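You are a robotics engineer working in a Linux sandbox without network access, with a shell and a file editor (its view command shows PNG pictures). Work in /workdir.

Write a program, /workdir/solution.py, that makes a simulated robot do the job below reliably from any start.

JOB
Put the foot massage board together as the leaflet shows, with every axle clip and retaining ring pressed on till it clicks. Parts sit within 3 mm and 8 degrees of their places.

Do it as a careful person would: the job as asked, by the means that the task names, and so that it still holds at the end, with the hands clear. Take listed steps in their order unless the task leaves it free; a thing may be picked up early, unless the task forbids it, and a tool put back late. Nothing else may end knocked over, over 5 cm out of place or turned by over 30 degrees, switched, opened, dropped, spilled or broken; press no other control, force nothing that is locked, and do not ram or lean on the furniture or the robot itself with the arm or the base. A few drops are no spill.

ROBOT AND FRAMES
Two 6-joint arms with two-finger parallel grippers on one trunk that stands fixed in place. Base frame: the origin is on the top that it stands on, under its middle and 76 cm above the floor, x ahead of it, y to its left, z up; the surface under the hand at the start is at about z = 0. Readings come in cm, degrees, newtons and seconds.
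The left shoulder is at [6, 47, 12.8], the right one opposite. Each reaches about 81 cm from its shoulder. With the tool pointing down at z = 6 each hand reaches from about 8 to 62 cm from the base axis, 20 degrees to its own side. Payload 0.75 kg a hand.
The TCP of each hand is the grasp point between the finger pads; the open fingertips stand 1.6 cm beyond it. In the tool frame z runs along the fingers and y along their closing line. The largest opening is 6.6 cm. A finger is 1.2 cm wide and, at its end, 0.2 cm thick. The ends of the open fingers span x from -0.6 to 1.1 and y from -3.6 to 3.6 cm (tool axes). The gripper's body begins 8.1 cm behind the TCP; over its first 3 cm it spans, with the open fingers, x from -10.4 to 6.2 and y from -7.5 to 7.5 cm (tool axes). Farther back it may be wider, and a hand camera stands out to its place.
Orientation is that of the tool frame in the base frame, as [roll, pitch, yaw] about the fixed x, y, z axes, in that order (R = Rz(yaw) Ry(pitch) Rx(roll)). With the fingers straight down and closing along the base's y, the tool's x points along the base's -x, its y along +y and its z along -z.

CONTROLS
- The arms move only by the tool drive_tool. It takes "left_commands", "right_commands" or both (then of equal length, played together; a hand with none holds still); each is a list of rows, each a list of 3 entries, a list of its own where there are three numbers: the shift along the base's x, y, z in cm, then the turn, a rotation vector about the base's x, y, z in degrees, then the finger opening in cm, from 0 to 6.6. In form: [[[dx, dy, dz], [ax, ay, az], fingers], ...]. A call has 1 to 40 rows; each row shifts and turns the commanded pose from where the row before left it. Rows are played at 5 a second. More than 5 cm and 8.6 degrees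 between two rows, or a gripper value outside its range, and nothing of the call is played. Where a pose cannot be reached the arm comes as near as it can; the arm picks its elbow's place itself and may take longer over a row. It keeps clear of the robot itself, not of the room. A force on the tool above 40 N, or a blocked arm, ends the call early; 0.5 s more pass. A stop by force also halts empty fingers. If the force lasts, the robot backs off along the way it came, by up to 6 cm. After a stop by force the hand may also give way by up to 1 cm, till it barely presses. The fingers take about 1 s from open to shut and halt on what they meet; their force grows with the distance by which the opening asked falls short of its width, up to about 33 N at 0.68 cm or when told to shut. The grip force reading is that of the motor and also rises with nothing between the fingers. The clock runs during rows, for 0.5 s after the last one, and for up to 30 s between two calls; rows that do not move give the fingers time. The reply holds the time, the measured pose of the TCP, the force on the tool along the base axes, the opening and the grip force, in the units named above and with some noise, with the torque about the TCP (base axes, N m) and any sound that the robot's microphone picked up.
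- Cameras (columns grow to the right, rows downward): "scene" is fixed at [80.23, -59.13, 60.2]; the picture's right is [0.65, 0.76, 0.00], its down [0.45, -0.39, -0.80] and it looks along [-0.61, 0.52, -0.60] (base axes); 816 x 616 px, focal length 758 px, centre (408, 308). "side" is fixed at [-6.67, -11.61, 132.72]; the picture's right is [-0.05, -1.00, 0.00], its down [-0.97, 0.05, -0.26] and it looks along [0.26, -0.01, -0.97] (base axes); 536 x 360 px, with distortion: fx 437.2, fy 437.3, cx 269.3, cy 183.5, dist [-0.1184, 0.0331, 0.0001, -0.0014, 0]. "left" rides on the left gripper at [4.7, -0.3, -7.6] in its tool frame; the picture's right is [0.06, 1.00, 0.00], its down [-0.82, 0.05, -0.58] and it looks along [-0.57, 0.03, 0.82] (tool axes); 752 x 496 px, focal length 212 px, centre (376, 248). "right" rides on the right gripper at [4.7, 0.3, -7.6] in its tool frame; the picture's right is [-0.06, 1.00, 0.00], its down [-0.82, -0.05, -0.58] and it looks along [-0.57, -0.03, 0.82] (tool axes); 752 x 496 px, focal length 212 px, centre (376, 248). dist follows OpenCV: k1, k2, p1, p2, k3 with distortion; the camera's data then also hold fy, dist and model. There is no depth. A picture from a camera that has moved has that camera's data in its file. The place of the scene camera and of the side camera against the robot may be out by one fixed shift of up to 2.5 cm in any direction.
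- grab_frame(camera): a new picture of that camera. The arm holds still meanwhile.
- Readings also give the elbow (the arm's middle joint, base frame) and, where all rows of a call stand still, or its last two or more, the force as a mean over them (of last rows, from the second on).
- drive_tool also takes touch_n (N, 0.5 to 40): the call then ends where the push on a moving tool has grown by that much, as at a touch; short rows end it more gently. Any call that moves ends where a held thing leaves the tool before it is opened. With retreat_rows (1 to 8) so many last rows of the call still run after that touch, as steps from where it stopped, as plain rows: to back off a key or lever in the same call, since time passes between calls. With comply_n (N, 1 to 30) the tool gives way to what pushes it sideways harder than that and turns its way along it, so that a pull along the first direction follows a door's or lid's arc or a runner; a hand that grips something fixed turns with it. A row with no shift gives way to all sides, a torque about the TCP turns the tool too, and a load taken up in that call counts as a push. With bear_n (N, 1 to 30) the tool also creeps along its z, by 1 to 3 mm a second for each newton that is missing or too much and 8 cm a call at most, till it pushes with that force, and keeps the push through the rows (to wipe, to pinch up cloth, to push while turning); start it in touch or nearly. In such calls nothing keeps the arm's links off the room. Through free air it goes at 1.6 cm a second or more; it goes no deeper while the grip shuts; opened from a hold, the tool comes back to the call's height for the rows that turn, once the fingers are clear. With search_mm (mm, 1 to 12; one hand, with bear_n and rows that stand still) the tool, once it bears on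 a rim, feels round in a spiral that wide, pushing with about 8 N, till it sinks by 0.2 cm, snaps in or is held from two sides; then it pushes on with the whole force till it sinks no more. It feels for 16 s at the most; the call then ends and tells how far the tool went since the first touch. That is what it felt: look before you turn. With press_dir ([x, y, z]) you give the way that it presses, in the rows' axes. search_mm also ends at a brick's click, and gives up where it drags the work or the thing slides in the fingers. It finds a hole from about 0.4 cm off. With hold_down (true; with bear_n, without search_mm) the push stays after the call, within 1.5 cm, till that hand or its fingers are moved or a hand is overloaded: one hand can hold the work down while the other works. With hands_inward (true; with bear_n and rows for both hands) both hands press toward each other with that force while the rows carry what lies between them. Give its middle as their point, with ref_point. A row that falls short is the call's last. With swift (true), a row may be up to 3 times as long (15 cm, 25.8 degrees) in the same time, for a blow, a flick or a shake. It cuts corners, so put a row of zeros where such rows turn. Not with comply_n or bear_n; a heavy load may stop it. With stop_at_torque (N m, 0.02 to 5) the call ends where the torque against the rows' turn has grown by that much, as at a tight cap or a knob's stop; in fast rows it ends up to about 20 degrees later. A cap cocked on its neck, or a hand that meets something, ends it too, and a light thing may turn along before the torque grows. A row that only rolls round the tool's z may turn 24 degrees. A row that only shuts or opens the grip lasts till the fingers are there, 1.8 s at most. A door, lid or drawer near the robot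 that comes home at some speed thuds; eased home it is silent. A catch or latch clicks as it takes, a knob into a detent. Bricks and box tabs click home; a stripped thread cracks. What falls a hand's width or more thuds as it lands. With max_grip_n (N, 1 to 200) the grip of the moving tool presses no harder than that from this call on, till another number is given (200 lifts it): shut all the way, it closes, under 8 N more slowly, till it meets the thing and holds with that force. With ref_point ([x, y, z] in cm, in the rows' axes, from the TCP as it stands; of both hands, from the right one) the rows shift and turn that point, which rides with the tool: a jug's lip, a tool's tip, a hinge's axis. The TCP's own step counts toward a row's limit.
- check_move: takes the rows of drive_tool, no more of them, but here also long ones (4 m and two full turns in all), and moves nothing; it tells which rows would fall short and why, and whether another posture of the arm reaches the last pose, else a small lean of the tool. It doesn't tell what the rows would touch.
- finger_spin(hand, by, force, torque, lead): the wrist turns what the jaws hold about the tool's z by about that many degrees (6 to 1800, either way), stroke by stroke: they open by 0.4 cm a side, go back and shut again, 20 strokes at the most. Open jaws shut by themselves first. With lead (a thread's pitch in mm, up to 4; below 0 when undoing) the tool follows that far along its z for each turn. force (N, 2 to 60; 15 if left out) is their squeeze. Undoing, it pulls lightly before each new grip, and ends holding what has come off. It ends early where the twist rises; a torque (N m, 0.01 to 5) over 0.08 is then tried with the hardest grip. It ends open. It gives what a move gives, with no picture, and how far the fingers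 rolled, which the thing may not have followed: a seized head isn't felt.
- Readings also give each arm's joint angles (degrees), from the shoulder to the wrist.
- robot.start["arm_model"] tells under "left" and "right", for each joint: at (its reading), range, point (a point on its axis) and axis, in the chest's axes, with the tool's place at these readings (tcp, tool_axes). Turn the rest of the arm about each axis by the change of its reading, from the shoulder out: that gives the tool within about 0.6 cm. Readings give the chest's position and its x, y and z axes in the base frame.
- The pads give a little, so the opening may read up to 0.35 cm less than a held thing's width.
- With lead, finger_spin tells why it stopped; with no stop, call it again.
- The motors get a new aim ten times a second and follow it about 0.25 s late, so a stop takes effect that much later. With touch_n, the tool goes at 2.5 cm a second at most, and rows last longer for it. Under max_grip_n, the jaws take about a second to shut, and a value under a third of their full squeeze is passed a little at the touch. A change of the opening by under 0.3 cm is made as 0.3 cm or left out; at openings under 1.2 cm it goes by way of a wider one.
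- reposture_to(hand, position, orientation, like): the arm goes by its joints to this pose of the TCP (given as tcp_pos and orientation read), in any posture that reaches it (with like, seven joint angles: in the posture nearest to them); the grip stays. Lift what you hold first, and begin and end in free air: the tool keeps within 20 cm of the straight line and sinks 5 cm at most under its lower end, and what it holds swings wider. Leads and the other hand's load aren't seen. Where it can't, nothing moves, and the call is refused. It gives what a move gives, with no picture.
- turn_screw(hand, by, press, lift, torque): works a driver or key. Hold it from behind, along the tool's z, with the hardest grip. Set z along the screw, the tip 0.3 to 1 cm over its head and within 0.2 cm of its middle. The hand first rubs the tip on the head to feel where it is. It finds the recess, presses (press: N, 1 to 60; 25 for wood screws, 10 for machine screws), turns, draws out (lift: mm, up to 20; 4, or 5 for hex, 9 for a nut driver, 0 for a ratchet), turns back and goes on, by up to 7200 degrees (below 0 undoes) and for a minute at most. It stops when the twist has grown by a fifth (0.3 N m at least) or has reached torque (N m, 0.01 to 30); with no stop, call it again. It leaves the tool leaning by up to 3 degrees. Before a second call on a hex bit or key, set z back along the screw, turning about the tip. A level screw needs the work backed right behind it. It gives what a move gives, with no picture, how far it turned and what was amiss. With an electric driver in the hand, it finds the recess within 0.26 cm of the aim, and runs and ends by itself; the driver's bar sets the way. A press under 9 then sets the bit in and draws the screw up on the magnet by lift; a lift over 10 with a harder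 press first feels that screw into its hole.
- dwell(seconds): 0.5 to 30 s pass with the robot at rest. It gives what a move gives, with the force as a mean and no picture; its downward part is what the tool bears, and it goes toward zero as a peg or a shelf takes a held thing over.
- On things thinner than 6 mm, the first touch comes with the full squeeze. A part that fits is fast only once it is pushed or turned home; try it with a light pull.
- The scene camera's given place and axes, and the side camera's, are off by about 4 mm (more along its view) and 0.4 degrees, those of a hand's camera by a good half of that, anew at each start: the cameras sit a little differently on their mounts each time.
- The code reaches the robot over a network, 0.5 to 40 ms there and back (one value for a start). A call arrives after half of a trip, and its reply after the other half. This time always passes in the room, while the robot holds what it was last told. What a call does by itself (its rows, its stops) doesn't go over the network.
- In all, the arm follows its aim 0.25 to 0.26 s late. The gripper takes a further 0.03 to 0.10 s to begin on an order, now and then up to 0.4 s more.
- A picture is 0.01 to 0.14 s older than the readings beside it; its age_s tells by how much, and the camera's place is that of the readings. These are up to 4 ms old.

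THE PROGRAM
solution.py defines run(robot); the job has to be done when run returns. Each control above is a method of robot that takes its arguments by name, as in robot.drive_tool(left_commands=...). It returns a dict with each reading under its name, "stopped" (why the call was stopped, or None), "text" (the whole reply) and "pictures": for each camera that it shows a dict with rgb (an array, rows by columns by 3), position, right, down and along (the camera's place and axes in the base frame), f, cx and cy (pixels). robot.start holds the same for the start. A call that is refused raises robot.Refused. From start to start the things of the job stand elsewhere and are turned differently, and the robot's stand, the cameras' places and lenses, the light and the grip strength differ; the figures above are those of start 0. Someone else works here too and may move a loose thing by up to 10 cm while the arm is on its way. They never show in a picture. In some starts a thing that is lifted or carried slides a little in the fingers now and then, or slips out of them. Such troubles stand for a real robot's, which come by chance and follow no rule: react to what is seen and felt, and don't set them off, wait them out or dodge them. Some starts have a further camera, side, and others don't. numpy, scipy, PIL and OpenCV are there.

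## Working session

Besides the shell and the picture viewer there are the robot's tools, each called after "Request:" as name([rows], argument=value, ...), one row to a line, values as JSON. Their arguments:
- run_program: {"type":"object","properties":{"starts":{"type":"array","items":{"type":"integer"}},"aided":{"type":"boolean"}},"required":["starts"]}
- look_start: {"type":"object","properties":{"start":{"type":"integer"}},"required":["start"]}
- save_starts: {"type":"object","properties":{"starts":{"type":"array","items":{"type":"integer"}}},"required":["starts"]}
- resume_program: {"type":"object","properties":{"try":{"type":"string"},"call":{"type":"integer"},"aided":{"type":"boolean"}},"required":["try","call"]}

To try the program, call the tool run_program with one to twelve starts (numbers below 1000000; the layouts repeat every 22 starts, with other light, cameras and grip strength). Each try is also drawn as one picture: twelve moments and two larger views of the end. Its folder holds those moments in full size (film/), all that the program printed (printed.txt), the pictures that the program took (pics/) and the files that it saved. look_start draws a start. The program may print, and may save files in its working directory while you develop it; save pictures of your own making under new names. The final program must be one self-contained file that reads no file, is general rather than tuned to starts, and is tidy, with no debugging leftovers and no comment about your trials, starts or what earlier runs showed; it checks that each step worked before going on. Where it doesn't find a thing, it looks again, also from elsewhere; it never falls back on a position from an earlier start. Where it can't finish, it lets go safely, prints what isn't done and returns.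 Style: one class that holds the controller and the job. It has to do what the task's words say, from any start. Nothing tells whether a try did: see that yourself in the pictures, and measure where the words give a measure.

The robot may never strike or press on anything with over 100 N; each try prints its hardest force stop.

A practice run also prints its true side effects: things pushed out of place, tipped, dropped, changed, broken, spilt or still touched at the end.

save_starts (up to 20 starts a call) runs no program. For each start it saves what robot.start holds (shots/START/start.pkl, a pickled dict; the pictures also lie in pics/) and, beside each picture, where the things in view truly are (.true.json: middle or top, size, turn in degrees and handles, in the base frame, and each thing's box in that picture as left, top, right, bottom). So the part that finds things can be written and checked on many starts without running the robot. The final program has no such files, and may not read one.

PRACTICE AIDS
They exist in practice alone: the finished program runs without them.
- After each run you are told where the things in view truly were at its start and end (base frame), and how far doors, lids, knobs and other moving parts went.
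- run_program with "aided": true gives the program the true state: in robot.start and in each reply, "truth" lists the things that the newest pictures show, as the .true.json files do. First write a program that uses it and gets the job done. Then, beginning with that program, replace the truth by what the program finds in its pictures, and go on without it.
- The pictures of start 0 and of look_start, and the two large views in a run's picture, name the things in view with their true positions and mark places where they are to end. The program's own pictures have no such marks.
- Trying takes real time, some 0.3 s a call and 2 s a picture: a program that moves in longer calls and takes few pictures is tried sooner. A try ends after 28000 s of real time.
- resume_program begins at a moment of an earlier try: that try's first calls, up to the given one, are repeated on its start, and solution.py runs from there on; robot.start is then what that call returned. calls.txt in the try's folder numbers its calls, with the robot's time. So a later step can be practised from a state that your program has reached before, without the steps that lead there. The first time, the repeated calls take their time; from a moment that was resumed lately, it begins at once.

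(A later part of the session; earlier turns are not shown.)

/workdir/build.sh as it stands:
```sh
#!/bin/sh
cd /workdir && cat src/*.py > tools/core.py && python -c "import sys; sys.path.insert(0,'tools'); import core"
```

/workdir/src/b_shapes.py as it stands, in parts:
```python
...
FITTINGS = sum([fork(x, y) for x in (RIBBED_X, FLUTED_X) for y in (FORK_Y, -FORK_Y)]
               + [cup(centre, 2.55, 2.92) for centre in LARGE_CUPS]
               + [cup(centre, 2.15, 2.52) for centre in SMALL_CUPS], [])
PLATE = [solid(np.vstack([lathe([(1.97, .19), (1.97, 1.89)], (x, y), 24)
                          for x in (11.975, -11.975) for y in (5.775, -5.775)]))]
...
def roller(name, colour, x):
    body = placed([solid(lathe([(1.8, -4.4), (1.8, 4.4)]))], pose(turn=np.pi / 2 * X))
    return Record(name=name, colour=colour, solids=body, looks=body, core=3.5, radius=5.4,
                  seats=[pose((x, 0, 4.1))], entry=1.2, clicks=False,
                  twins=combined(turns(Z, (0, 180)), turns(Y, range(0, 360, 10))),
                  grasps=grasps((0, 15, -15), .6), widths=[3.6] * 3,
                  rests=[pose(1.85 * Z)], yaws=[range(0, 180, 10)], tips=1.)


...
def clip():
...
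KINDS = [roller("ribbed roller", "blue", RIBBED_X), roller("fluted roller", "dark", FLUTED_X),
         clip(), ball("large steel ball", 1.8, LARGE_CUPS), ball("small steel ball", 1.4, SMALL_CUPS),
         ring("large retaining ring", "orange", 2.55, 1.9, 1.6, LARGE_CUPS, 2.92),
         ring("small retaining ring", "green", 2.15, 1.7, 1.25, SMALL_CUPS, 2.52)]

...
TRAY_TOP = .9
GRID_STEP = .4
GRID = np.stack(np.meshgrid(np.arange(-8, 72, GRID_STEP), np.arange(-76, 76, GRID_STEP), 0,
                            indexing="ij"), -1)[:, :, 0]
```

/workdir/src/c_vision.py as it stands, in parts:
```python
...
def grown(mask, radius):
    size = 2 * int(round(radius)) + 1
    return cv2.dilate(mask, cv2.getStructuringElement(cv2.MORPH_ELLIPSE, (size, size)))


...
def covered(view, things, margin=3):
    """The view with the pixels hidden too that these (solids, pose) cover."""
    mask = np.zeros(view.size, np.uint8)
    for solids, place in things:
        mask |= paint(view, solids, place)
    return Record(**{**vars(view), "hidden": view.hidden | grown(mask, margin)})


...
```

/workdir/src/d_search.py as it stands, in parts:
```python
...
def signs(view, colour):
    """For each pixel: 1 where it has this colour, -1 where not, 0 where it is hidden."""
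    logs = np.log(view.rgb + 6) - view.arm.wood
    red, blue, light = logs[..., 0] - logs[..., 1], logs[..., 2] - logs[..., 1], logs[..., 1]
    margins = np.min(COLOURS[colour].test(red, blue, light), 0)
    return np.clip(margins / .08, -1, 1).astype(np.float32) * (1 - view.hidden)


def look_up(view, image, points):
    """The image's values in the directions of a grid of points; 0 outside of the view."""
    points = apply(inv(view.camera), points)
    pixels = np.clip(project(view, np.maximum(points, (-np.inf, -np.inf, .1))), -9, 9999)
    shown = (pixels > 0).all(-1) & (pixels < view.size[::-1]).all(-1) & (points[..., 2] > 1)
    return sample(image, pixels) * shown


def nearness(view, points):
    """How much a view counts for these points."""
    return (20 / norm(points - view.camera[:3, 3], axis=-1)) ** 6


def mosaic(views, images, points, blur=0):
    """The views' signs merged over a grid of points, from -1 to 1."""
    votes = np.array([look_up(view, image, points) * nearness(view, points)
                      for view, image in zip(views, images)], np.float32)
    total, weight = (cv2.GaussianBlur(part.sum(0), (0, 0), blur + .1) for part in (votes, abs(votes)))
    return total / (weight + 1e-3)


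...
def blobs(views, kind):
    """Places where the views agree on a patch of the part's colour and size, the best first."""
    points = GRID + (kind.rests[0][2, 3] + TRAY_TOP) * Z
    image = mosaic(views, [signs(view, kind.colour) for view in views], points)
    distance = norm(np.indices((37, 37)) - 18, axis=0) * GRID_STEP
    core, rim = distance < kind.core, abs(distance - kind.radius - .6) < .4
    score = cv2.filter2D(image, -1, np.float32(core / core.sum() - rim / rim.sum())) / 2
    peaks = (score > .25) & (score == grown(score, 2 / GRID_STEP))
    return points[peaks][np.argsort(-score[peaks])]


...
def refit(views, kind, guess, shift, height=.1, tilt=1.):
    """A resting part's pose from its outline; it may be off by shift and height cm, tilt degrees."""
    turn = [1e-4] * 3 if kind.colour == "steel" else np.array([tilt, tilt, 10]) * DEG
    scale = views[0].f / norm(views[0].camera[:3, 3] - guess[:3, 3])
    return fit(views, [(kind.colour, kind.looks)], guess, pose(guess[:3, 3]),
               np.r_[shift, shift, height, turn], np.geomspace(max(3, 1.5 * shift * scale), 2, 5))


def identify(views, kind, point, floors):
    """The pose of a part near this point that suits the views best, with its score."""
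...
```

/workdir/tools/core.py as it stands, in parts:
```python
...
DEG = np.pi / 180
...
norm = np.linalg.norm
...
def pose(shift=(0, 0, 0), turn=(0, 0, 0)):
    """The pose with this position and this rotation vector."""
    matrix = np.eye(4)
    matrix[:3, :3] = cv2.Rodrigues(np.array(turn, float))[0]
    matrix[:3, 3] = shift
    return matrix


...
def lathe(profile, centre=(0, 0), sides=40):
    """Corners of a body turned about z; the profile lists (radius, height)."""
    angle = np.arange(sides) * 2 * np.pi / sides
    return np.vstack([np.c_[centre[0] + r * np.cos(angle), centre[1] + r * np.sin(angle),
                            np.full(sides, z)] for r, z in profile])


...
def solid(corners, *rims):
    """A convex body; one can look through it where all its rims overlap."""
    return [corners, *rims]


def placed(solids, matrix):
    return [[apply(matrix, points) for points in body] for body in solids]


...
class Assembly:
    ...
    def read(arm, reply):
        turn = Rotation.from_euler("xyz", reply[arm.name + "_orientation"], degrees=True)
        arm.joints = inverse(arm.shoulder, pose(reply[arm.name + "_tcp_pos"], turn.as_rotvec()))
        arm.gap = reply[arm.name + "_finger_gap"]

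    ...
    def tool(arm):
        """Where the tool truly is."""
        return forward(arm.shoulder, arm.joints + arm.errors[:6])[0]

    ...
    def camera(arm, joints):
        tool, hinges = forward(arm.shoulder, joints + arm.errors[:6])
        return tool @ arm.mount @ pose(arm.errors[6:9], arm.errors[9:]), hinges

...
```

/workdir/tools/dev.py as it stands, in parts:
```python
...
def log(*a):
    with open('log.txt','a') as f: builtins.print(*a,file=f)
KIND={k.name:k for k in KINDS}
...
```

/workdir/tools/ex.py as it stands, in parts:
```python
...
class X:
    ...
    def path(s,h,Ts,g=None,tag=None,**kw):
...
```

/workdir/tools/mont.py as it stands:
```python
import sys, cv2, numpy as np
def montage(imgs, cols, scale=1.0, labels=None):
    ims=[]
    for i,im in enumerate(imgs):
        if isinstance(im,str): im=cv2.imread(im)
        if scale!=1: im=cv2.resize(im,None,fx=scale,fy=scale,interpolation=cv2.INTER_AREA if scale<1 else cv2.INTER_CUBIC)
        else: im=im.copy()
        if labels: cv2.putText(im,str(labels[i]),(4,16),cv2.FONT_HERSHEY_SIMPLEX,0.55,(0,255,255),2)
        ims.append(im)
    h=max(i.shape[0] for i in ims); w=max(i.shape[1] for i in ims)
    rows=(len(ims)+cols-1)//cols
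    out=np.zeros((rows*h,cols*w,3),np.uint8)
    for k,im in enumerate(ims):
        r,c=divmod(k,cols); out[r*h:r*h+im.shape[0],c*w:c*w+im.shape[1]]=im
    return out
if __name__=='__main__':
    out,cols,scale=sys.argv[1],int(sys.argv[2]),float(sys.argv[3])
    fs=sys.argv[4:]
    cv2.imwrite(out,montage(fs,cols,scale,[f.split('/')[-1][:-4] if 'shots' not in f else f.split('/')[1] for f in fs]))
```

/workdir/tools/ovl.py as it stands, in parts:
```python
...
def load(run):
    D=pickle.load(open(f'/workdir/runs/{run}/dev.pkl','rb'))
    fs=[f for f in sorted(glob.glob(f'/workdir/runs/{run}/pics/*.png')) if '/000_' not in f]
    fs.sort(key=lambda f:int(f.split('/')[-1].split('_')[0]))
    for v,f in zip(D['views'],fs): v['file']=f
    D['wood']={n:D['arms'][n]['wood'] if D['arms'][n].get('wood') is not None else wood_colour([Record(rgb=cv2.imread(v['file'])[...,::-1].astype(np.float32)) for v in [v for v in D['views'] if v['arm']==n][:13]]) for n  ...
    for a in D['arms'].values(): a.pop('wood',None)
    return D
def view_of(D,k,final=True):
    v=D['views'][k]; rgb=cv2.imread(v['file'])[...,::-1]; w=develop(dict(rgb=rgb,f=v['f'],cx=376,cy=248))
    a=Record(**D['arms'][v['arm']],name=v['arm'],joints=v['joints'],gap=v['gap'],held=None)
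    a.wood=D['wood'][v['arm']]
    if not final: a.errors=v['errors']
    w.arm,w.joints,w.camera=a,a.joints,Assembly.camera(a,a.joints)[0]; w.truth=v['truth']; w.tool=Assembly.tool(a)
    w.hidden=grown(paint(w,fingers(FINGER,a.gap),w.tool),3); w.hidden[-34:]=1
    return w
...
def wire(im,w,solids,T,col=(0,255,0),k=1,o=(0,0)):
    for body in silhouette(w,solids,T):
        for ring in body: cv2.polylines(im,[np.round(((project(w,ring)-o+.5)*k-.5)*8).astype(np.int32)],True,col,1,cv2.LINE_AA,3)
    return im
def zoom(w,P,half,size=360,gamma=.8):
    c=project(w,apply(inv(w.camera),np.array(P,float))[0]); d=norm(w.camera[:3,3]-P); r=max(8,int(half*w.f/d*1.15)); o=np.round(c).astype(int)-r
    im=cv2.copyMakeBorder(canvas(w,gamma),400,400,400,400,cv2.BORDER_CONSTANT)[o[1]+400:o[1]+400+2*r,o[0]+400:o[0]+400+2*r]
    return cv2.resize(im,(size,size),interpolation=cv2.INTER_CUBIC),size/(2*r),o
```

View /tmp/a.png

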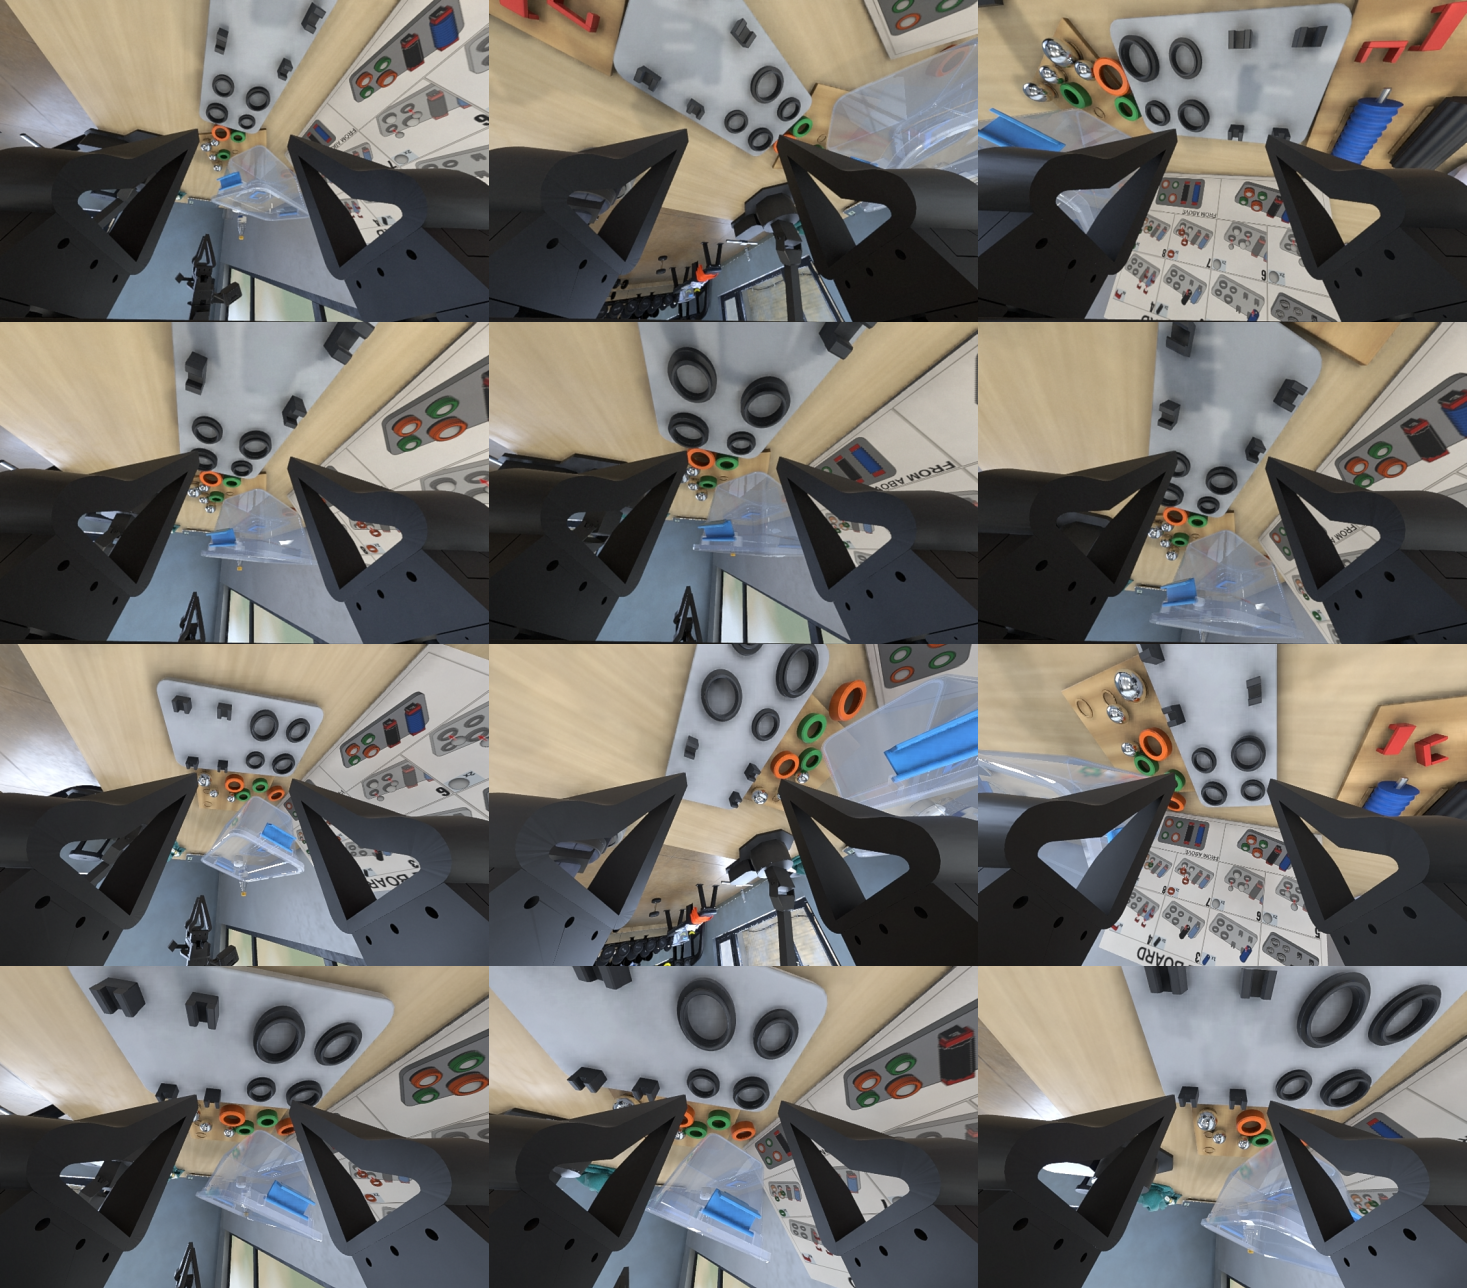

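```bash
cd /workdir && cat > /tmp/close.py <<'E'
import sys,time; sys.path.insert(0,'tools')
from ovl import *
ims=[];lab=[]
for s in (7,19,21):
    D=load('011_start%d'%s)
    for k,v in enumerate(D['views']):
        t=v['tag']
        if not isinstance(t,dict) or v['arm']!='left': continue
        kd=KIND[t['name']]; w=view_of(D,k)
        V=[view_of(D,j) for j,u in enumerate(D['views']) if u['arm']=='left' and u['tag'] in('board','raster')]
        p=identify(V,kd,np.array(t['centre']),(.9,))
        f=refit([w],kd,p.pose,.4,.1,kd.tips)
        print(s,kd.name,t.get('size'),'%.2f'%f.score,f.edges,'halo %.2f'%f.halo,f.change[:3],f.change[3:]/DEG)
        if s==19 or (s==7 and 'roller' in kd.name):
            im,kk,o=zoom(w,f.pose[:3,3],kd.radius*1.2,370); wire(im,w,kd.looks,f.pose,(0,255,0),kk,o); ims.append(im)
D=load('010_start8') if 0 else None
cv2.imwrite('/tmp/a.png',montage(ims,4))
E
python /tmp/close.py
```

```text
7 axle clip [3.1, 1.4, 1.7] 0.99 97 halo -0.20 [-0.03 -0.23  0.  ] [ 0.14  0.21 -0.67]
7 ribbed roller [3.7, 3.7, 12.0] 0.69 143 halo -0.01 [ 0.04 -0.1   0.35] [ 0.08 -2.2   0.5 ]
7 axle clip [3.1, 1.4, 1.7] 0.99 93 halo -0.28 [ 0.   -0.23 -0.04] [ 0.97 -0.19 -1.96]
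7 axle clip [3.1, 1.4, 1.7] 0.97 92 halo -0.14 [ 0.06 -0.11  0.02] [ 0.49 -0.23 -0.68]
7 fluted roller [3.7, 3.7, 12.0] 0.93 191 halo 0.83 [-0.02 -0.13  0.3 ] [ 0.13 -0.15 -0.09]
7 axle clip [3.1, 1.4, 1.7] 0.88 100 halo -0.03 [ 0.02 -0.19  0.07] [ 1.68 -0.19 -0.82]
19 axle clip [3.1, 1.4, 1.7] 0.95 107 halo -0.10 [ 0.02 -0.05 -0.11] [-1.82  0.36 -0.89]
19 ribbed roller [3.7, 3.7, 12.0] 0.61 118 halo -0.16 [-0.09  0.05  0.19] [-0.14 -0.32  0.06]
19 axle clip [3.1, 1.4, 1.7] 0.95 104 halo 0.10 [ 0.04 -0.22 -0.1 ] [-0.09  1.49 -0.22]
19 axle clip [3.1, 1.4, 1.7] 0.97 91 halo -0.11 [ 0.01 -0.07  0.04] [ 0.08  0.57 -0.24]
19 fluted roller [3.7, 3.7, 12.0] 0.94 173 halo 1.08 [-0.08 -0.04  0.14] [ 0.19  1.44 -0.25]
19 axle clip [3.1, 1.4, 1.7] 1.00 95 halo -0.13 [-0.01 -0.17  0.  ] [ 0.05  0.29 -0.17]
21 axle clip [3.1, 1.4, 1.7] 0.96 104 halo -0.25 [-0.13 -0.03 -0.08] [0.45 0.4  0.23]
21 ribbed roller [3.7, 3.7, 12.0] 0.64 126 halo 0.01 [0.02 0.09 0.39] [0.08 0.12 0.01]
21 axle clip [3.1, 1.4, 1.7] 0.99 103 halo -0.31 [-0.12 -0.   -0.08] [0.14 0.11 0.33]
21 axle clip [3.1, 1.4, 1.7] 0.98 91 halo -0.22 [ 0.1   0.12 -0.04] [-0.1   0.06 -0.63]
21 fluted roller [3.7, 3.7, 12.0] 0.91 177 halo 0.80 [-0.09  0.08  0.14] [0.02 0.61 0.  ]
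21 axle clip [3.1, 1.4, 1.7] 0.98 88 halo -0.23 [ 0.08  0.07 -0.05] [ 0.35 -0.15 -0.1 ]
```

View /tmp/a.png

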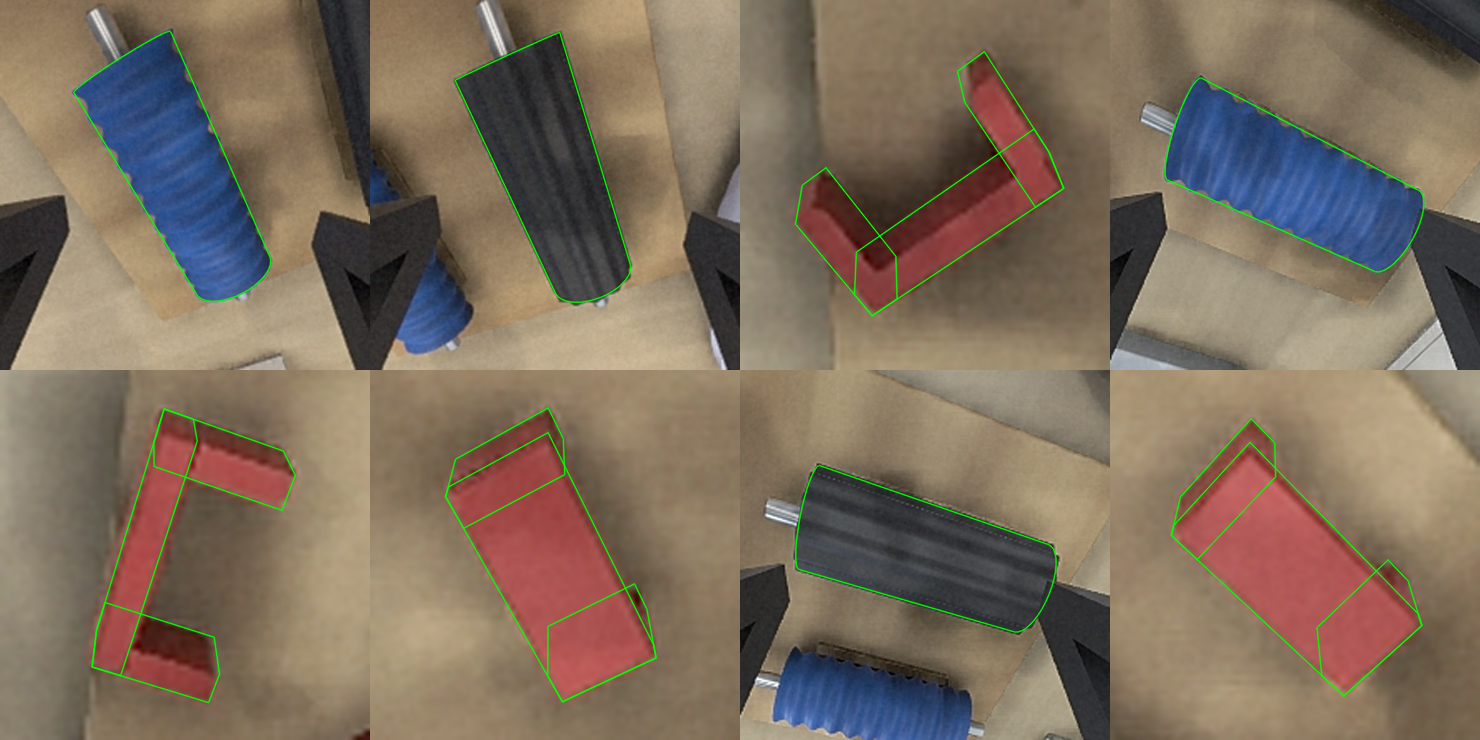

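```bash
cd /workdir && cat > /tmp/dims.py <<'E'
import sys,time; sys.path.insert(0,'tools')
from ovl import *
data={}
for s in (7,19,21,10):
    D=load('011_start%d'%s)
    V=[view_of(D,j) for j,u in enumerate(D['views']) if u['arm']=='left' and u['tag'] in('board','raster')]
    for k,v in enumerate(D['views']):
        t=v['tag']
        if not isinstance(t,dict) or 'roller' not in t['name']: continue
        kd=KIND[t['name']]; w=view_of(D,k); p=identify(V,kd,np.array(t['centre']),(.9,))
        data.setdefault(kd.name,[]).append((w,p.pose))
for n,L in data.items():
    kd=KIND[n]
    for r,h in ((1.8,4.4),(1.8,4.5),(1.85,4.4),(1.85,4.5),(1.85,4.55),(1.88,4.5)):
        kd.looks=placed([solid(lathe([(r,-h),(r,h)]))],pose(turn=np.pi/2*X))
        F=[refit([w],kd,T,.4,.3,1) for w,T in L]
        print(n,r,h,'score',np.mean([f.score for f in F]).round(3),'halo',np.array([f.halo for f in F]),'z',np.array([f.pose[2,3] for f in F]))
D=load('010_start8'); ims=[]
for k,v in enumerate(D['views']):
    if isinstance(v.get('tag'),str) and 'ring' in v['tag'] and v['tag'].startswith('pre'):
        w=view_of(D,k); kd=KIND[v['tag'][4:]]
        for n,T in v['loose']:
            if 'ring' in n and norm(T[:3,3]-w.camera[:3,3])<19:
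                kd=KIND[n]; f=refit([w],kd,T,.4,.2,3); print(k,n,'%.2f'%f.score,f.halo,f.pose[:3,3])
                im,kk,o=zoom(w,f.pose[:3,3],kd.radius*1.25,370); wire(im,w,kd.looks,f.pose,(255,0,0),kk,o); ims.append(im)
cv2.imwrite('/tmp/a.png',montage(ims[:8],4))
E
python /tmp/dims.py
```

```text
ribbed roller 1.8 4.4 score 0.684 halo [-0.29 -0.37 -0.27 -0.03] z [3.09 3.1  3.18 3.05]
ribbed roller 1.8 4.5 score 0.643 halo [ 0.1  -0.02  0.16  0.31] z [2.79 2.8  2.84 2.76]
ribbed roller 1.85 4.4 score 0.691 halo [-0.92 -0.9  -0.8  -0.66] z [3.1  3.1  3.21 3.08]
ribbed roller 1.85 4.5 score 0.692 halo [-0.47 -0.47 -0.32 -0.18] z [2.8  2.8  2.86 2.76]
ribbed roller 1.85 4.55 score 0.69 halo [-0.24 -0.24 -0.17  0.02] z [2.65 2.65 2.71 2.6 ]
ribbed roller 1.88 4.5 score 0.682 halo [-0.78 -0.83 -0.72 -0.51] z [2.81 2.82 2.9  2.78]
fluted roller 1.8 4.4 score 0.928 halo [0.59 0.98 0.66 0.76] z [2.99 2.88 2.96 2.95]
fluted roller 1.8 4.5 score 0.911 halo [1.13 1.45 1.27 1.39] z [2.72 2.66 2.61 2.62]
fluted roller 1.85 4.4 score 0.933 halo [-0.16  0.14 -0.13 -0.06] z [2.98 2.89 2.98 2.98]
fluted roller 1.85 4.5 score 0.925 halo [0.4  0.77 0.52 0.58] z [2.71 2.6  2.65 2.66]
fluted roller 1.85 4.55 score 0.927 halo [0.69 1.05 0.81 0.91] z [2.56 2.47 2.48 2.49]
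fluted roller 1.88 4.5 score 0.928 halo [-0.05  0.27  0.02  0.09] z [2.71 2.61 2.68 2.68]
72 large retaining ring 0.96 -0.6602382406908355 [ 28.59 -33.34   2.07]
72 large retaining ring 0.99 -0.10333600700745733 [ 36.16 -41.96   1.77]
72 small retaining ring 0.76 -0.41794718372690903 [ 27.92 -44.78   1.9 ]
82 large retaining ring 0.91 -0.5761593313211971 [ 36.03 -41.97   2.03]
82 small retaining ring 1.00 -0.10684065837180239 [ 37.56 -31.09   1.74]
82 small retaining ring 0.80 -0.728740982268052 [ 27.84 -45.07   1.72]
91 small retaining ring 0.98 -0.6006983067302347 [ 27.82 -44.95   1.96]
101 small retaining ring 0.92 -0.6219686765447386 [ 37.55 -31.05   1.97]
```

View /tmp/a.png

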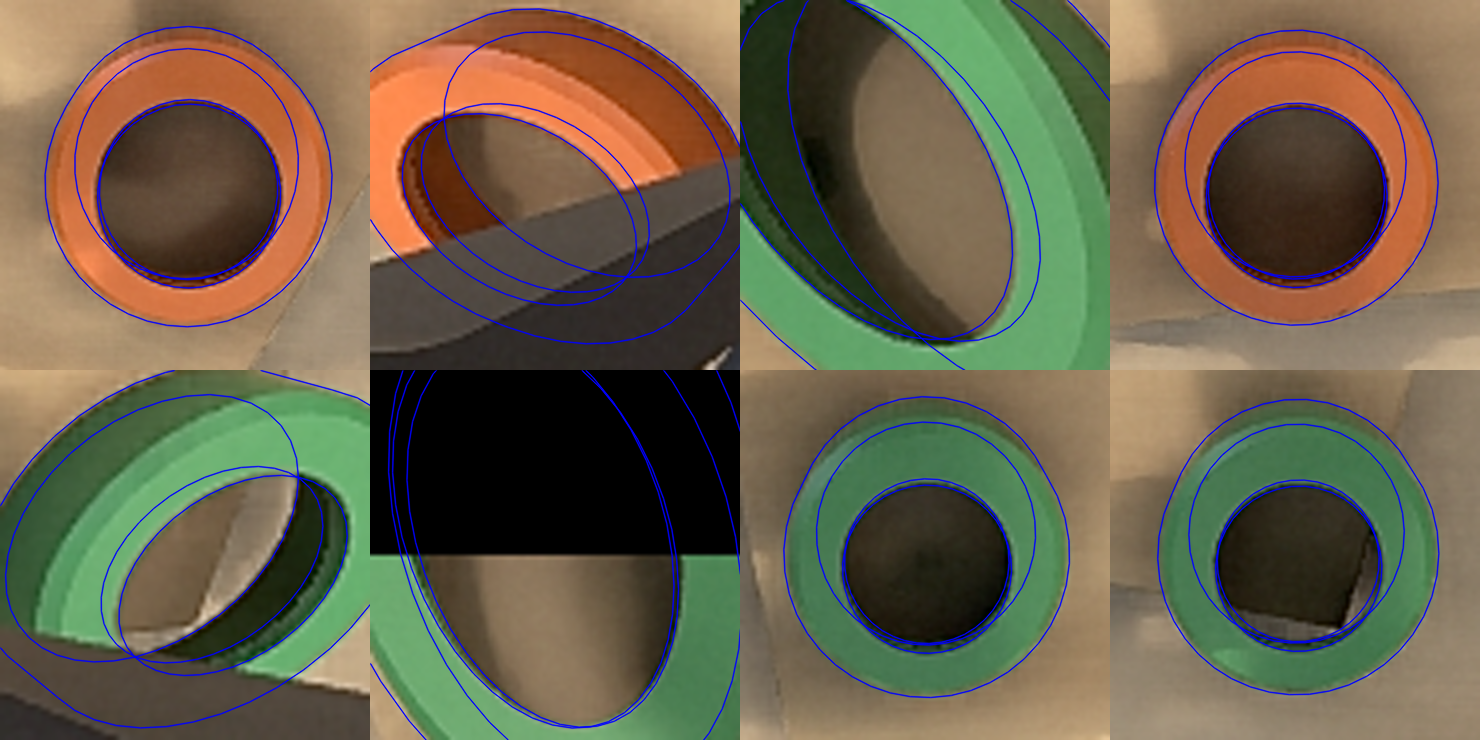

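```bash
cd /workdir && python - <<'E'
b=open('src/b_shapes.py').read()
b=b.replace("[(1.8, -4.4), (1.8, 4.4)]","[(1.85, -4.5), (1.85, 4.5)]").replace("entry=1.2, clicks=False","entry=2.7, clicks=False").replace("widths=[3.6] * 3","widths=[3.7] * 3")
b=b.replace("2.55, 1.9, 1.6, LARGE","2.55, 1.9, 1.66, LARGE").replace("2.15, 1.7, 1.25, SMALL","2.15, 1.7, 1.3, SMALL")
b=b.replace('''GRID_STEP = .4
GRID = np.stack(np.meshgrid(np.arange(-8, 72, GRID_STEP), np.arange(-76, 76, GRID_STEP), 0,
                            indexing="ij"), -1)[:, :, 0]
''','''CLUTTER_TOP = 17
MAP_CORNER, MAP_EXTENT = np.array([-8., -76.]), np.array([80, 152])
''')
open('src/b_shapes.py','w').write(b)
d=open('src/d_search.py').read()
d=d.replace('''    points = GRID + (kind.rests[0][2, 3] + TRAY_TOP) * Z
''','''    points = grid(.4, kind.rests[0][2, 3] + TRAY_TOP)
''').replace("* GRID_STEP","* .4").replace("grown(score, 2 / GRID_STEP)","grown(score, 5)")
d=d.replace('''def nearness(''','''def grid(step, height=0.):
    """The middles of square cells all over the table, at this height."""
    x, y = MAP_CORNER[:, None, None] + (np.indices(np.round(MAP_EXTENT / step).astype(int)) + .5) * step
    return np.dstack([x, y, np.full_like(x, height)])


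def nearness(''')
open('src/d_search.py','w').write(d)
E
cat > src/e_terrain.py <<'E'
# ---------------------------------------------------------------- the table as a height map

CELL = .2
MAP_SIZE = tuple(np.round(MAP_EXTENT / CELL).astype(int))


def cells(points):
    """Row and column of the map for points in the base frame."""
    index = ((points[..., :2] - MAP_CORNER) / CELL).astype(int)
    return np.clip(index[..., 0], 0, MAP_SIZE[0] - 1), np.clip(index[..., 1], 0, MAP_SIZE[1] - 1)


def raise_map(heights, solids, place):
    for corners, *_ in placed(solids, place):
        outer = cv2.convexHull(np.int32(np.c_[cells(corners)[::-1]]))
        column, row, width, depth = cv2.boundingRect(outer)
        patch = cv2.fillConvexPoly(np.zeros((depth, width), np.float32), outer - np.int32([column, row]),
                                   float(corners[:, 2].max()))
        window = heights[row:row + depth, column:column + width]
        np.maximum(window, patch, out=window)


def map_ground(views, known):
    """The heights of trays and clutter; known lists the (solids, pose) that are neither."""
    clear, trays = [], []
    for view in views:
        masked, wood = covered(view, known, 4).hidden, signs(view, "wood") > 0
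        free = np.uint8((cv2.blur(np.float32(wood), (3, 3)) > .5) | (masked > view.hidden))
        clear.append(np.float32(cv2.erode(free, np.ones((3, 3)))))
        trays.append(signs(view, "tray") * (wood & (masked == 0)))

    def filled(height):
        points = grid(.8, height)
        return sum(look_up(view, image, points) * (nearness(view, points) > .004)
                   for view, image in zip(views, clear)) < .9

    # What no view sees through may be solid. Clutter ahead of the work cannot be seen from
    # behind; it is taken to lean back as the leaflet does.
    foot, hull = filled(.5), 0.
    for height in np.arange(1, CLUTTER_TOP + 1):
        hull = np.where(filled(height), height + .5, hull)
    x = grid(.8)[..., 0]
    slope = cv2.distanceTransform(np.uint8(foot), cv2.DIST_L2, 5) * .8 * np.tan(68 * DEG)
    ahead = (grown(np.uint8(cv2.erode(np.uint8(foot & (x < AHEAD)), np.ones((4, 4)))), 13) == 0) & (x > 20)
    clutter = np.where(ahead, np.minimum(slope, 2 * CLUTTER_TOP), hull)
    tray = TRAY_TOP * (mosaic(views, trays, grid(.4, TRAY_TOP), 1.5) > 0)
    return np.maximum(*(cv2.resize(np.float32(part), MAP_SIZE[::-1], interpolation=cv2.INTER_NEAREST)
                        for part in (clutter, tray)))


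AHEAD = 41


def way_out(tool):
    """The direction, as near to straight up as can be, in which open jaws leave a part."""
    way = Z - tool[2, 1] * tool[:3, 1]
    return way / norm(way)


E
./build.sh; cat > /tmp/gr.py <<'E'
import sys,time; sys.path.insert(0,'tools')
from ovl import *
def showmap(G,marks=()):
    im=cv2.applyColorMap(np.uint8(np.clip(np.sqrt(G/20),0,1)*255),cv2.COLORMAP_JET)
    for P in marks: r,c=cells(np.array(P,float)); cv2.circle(im,(int(c),int(r)),3,(255,255,255),-1)
    return np.ascontiguousarray(im[::-1,::-1])
if __name__=='__main__':
  ims=[]
  for s in map(int,sys.argv[1:]):
    D=load('011_start%d'%s); t0=time.time()
    V=[view_of(D,k) for k,v in enumerate(D['views']) if v['tag'] in('board','raster') and (v['arm']=='right' or v['tool'][1,3]>10)]
    parts=[]
    for kd in KINDS:
        W=[w for w in V if (w.arm.name=='right')==(kd.colour in('steel','orange','green'))]
        parts+=sorted([identify(W,kd,P,(.9,)) for P in blobs(W,kd)[:len(kd.seats)+2]],key=lambda p:-p.score)[:len(kd.seats)]
    x,y,a=D['boards'][0]
    known=[(p.kind.solids,p.pose) for p in parts]+[(FITTINGS+PLATE,pose((x,y,0),a*Z))]
    t1=time.time(); G=map_ground(V,known); print(t1-t0,time.time()-t1)
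    latch=[t['centre'] for t in V[8].truth if 'latch' in t['name']]
    ims.append(showmap(G,[p.pose[:3,3] for p in parts]+latch))
  cv2.imwrite('/tmp/a.png',montage(ims,2))
E
python /tmp/gr.py 0 7 10 19 21 13
```

```text
3.7736759185791016 1.1094331741333008
3.343205690383911 1.0249671936035156
3.7269206047058105 1.0295755863189697
3.490590810775757 0.9979205131530762
3.4012715816497803 0.9573366641998291
3.3274948596954346 0.9781122207641602
```

View /tmp/a.png

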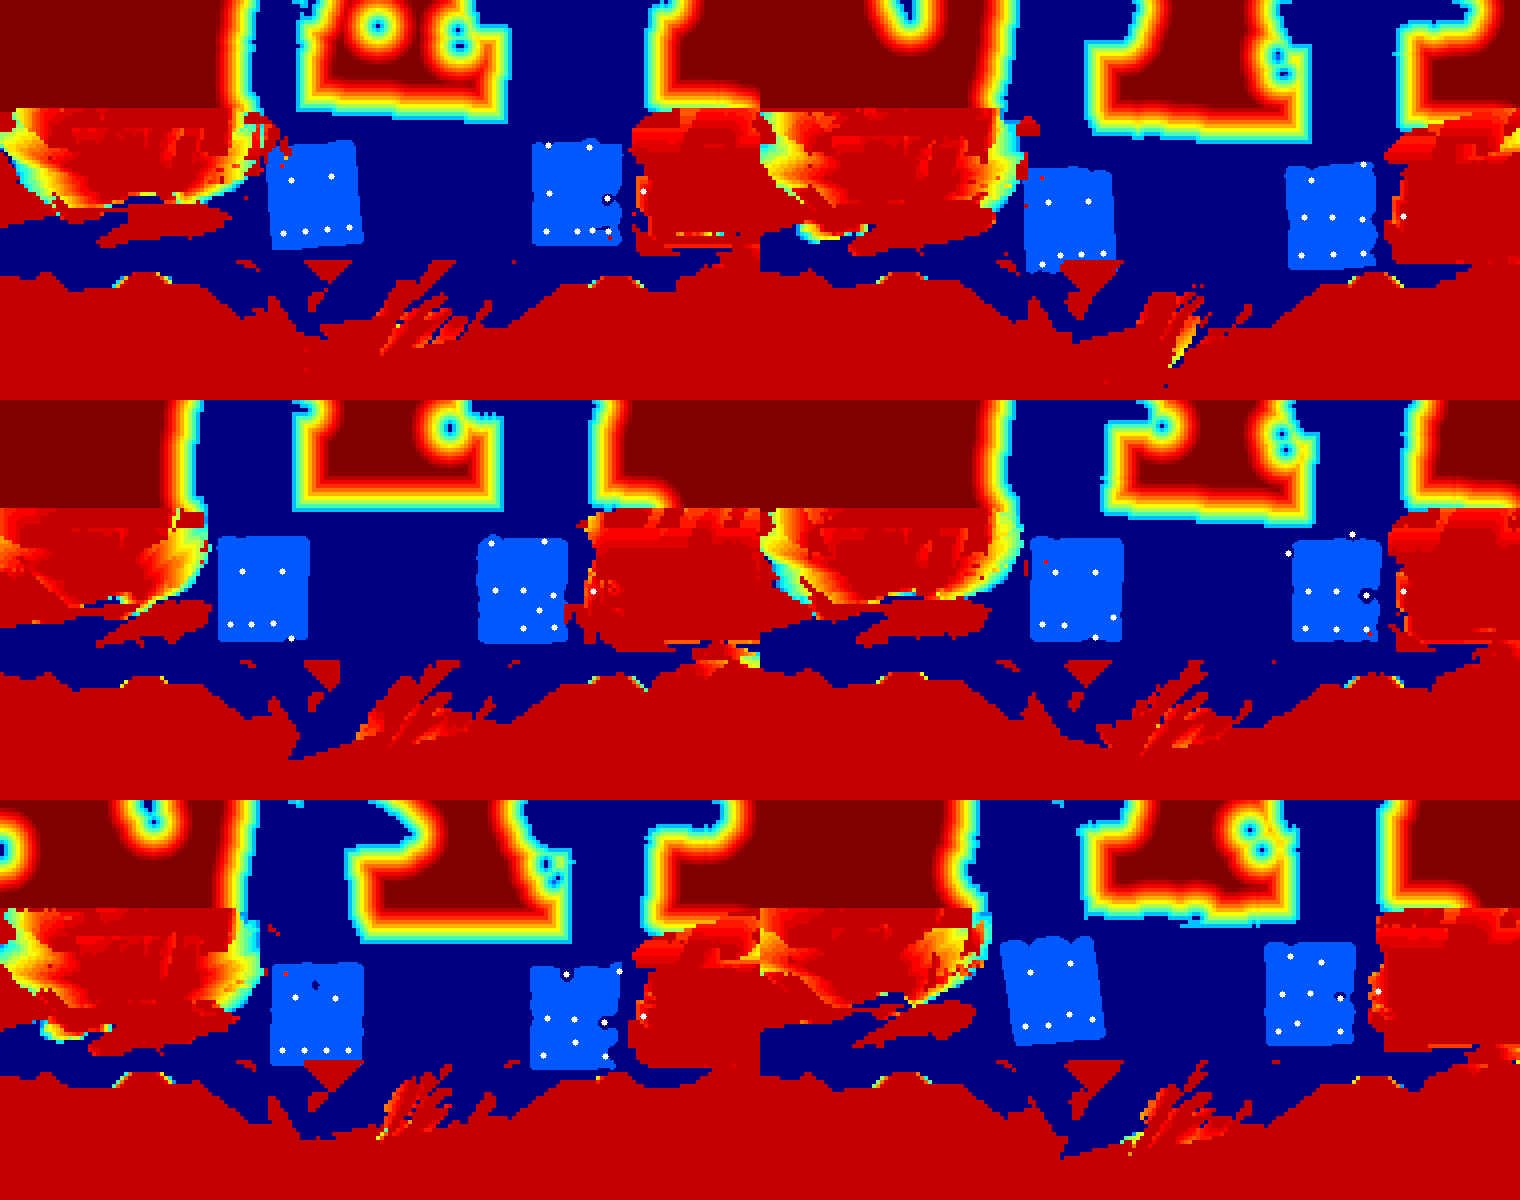

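```bash
cd /workdir && python - <<'E'
d=open('src/e_terrain.py').read()
i=d.index("    # What no view"); j=d.index("def way_out")
d=d[:i]+'''    # At the sides, all that no view sees through and that has support counts as solid. Clutter
    # ahead of the work cannot be seen from behind; it is taken to lean back as the leaflet does.
    foot, x = filled(.5), grid(.8)[..., 0]
    layer, hull = foot & (x > ROBOT_FRONT) & (x < WORK_FRONT), 0.
    for height in np.arange(1, CLUTTER_TOP + 1):
        layer = filled(height) & (cv2.dilate(np.uint8(layer), None) > 0)
        hull = np.where(layer, height + .5, hull)
    ahead = cv2.morphologyEx(np.uint8(foot & (x > WORK_FRONT)), cv2.MORPH_OPEN, np.ones((7, 7)))
    slope = np.cumsum(np.maximum.accumulate(ahead), 0) * .8 * np.tan(LEAFLET_SLOPE)
    tray = TRAY_TOP * (mosaic(views, trays, grid(.4, TRAY_TOP), 2) > 0)
    return np.max([cv2.resize(np.float32(part), MAP_SIZE[::-1], interpolation=cv2.INTER_NEAREST)
                   for part in (hull, np.minimum(slope, 30), tray)], 0)


'''+d[j:]
open('src/e_terrain.py','w').write(d)
b=open('src/b_shapes.py').read()
b=b.replace("CLUTTER_TOP = 17\n","CLUTTER_TOP, LEAFLET_SLOPE = 17, 66 * DEG\nROBOT_FRONT, WORK_FRONT = 17., 41.\n")
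open('src/b_shapes.py','w').write(b)
E
./build.sh; python /tmp/gr.py 0 7 10 19 21 13; python - <<'E'
import sys; sys.path.insert(0,'/workdir/tools')
from ovl import *
ims=[]
for s in (0,7,13,19,21,10):
    D=load('011_start%d'%s); w=view_of(D,11); L=np.log(w.rgb+6)-w.arm.wood; d=cv2.blur(L[...,2]-L[...,0],(3,3))
    ims.append(cv2.applyColorMap(np.uint8(np.clip((d+.26)/.8,0,1)*255),cv2.COLORMAP_JET)[:260])
    ims[-1][(signs(w,'wood')>0)[:260]&(np.indices(d.shape)[1][:260]%4==0)]=0
cv2.imwrite('/tmp/b.png',montage(ims,2))
E
```

```text
3.798002243041992 1.0339343547821045
3.3337597846984863 1.02628755569458
3.5607643127441406 1.0123929977416992
3.3364689350128174 1.0117912292480469
3.3493993282318115 1.0762667655944824
3.519946813583374 0.9688315391540527
```

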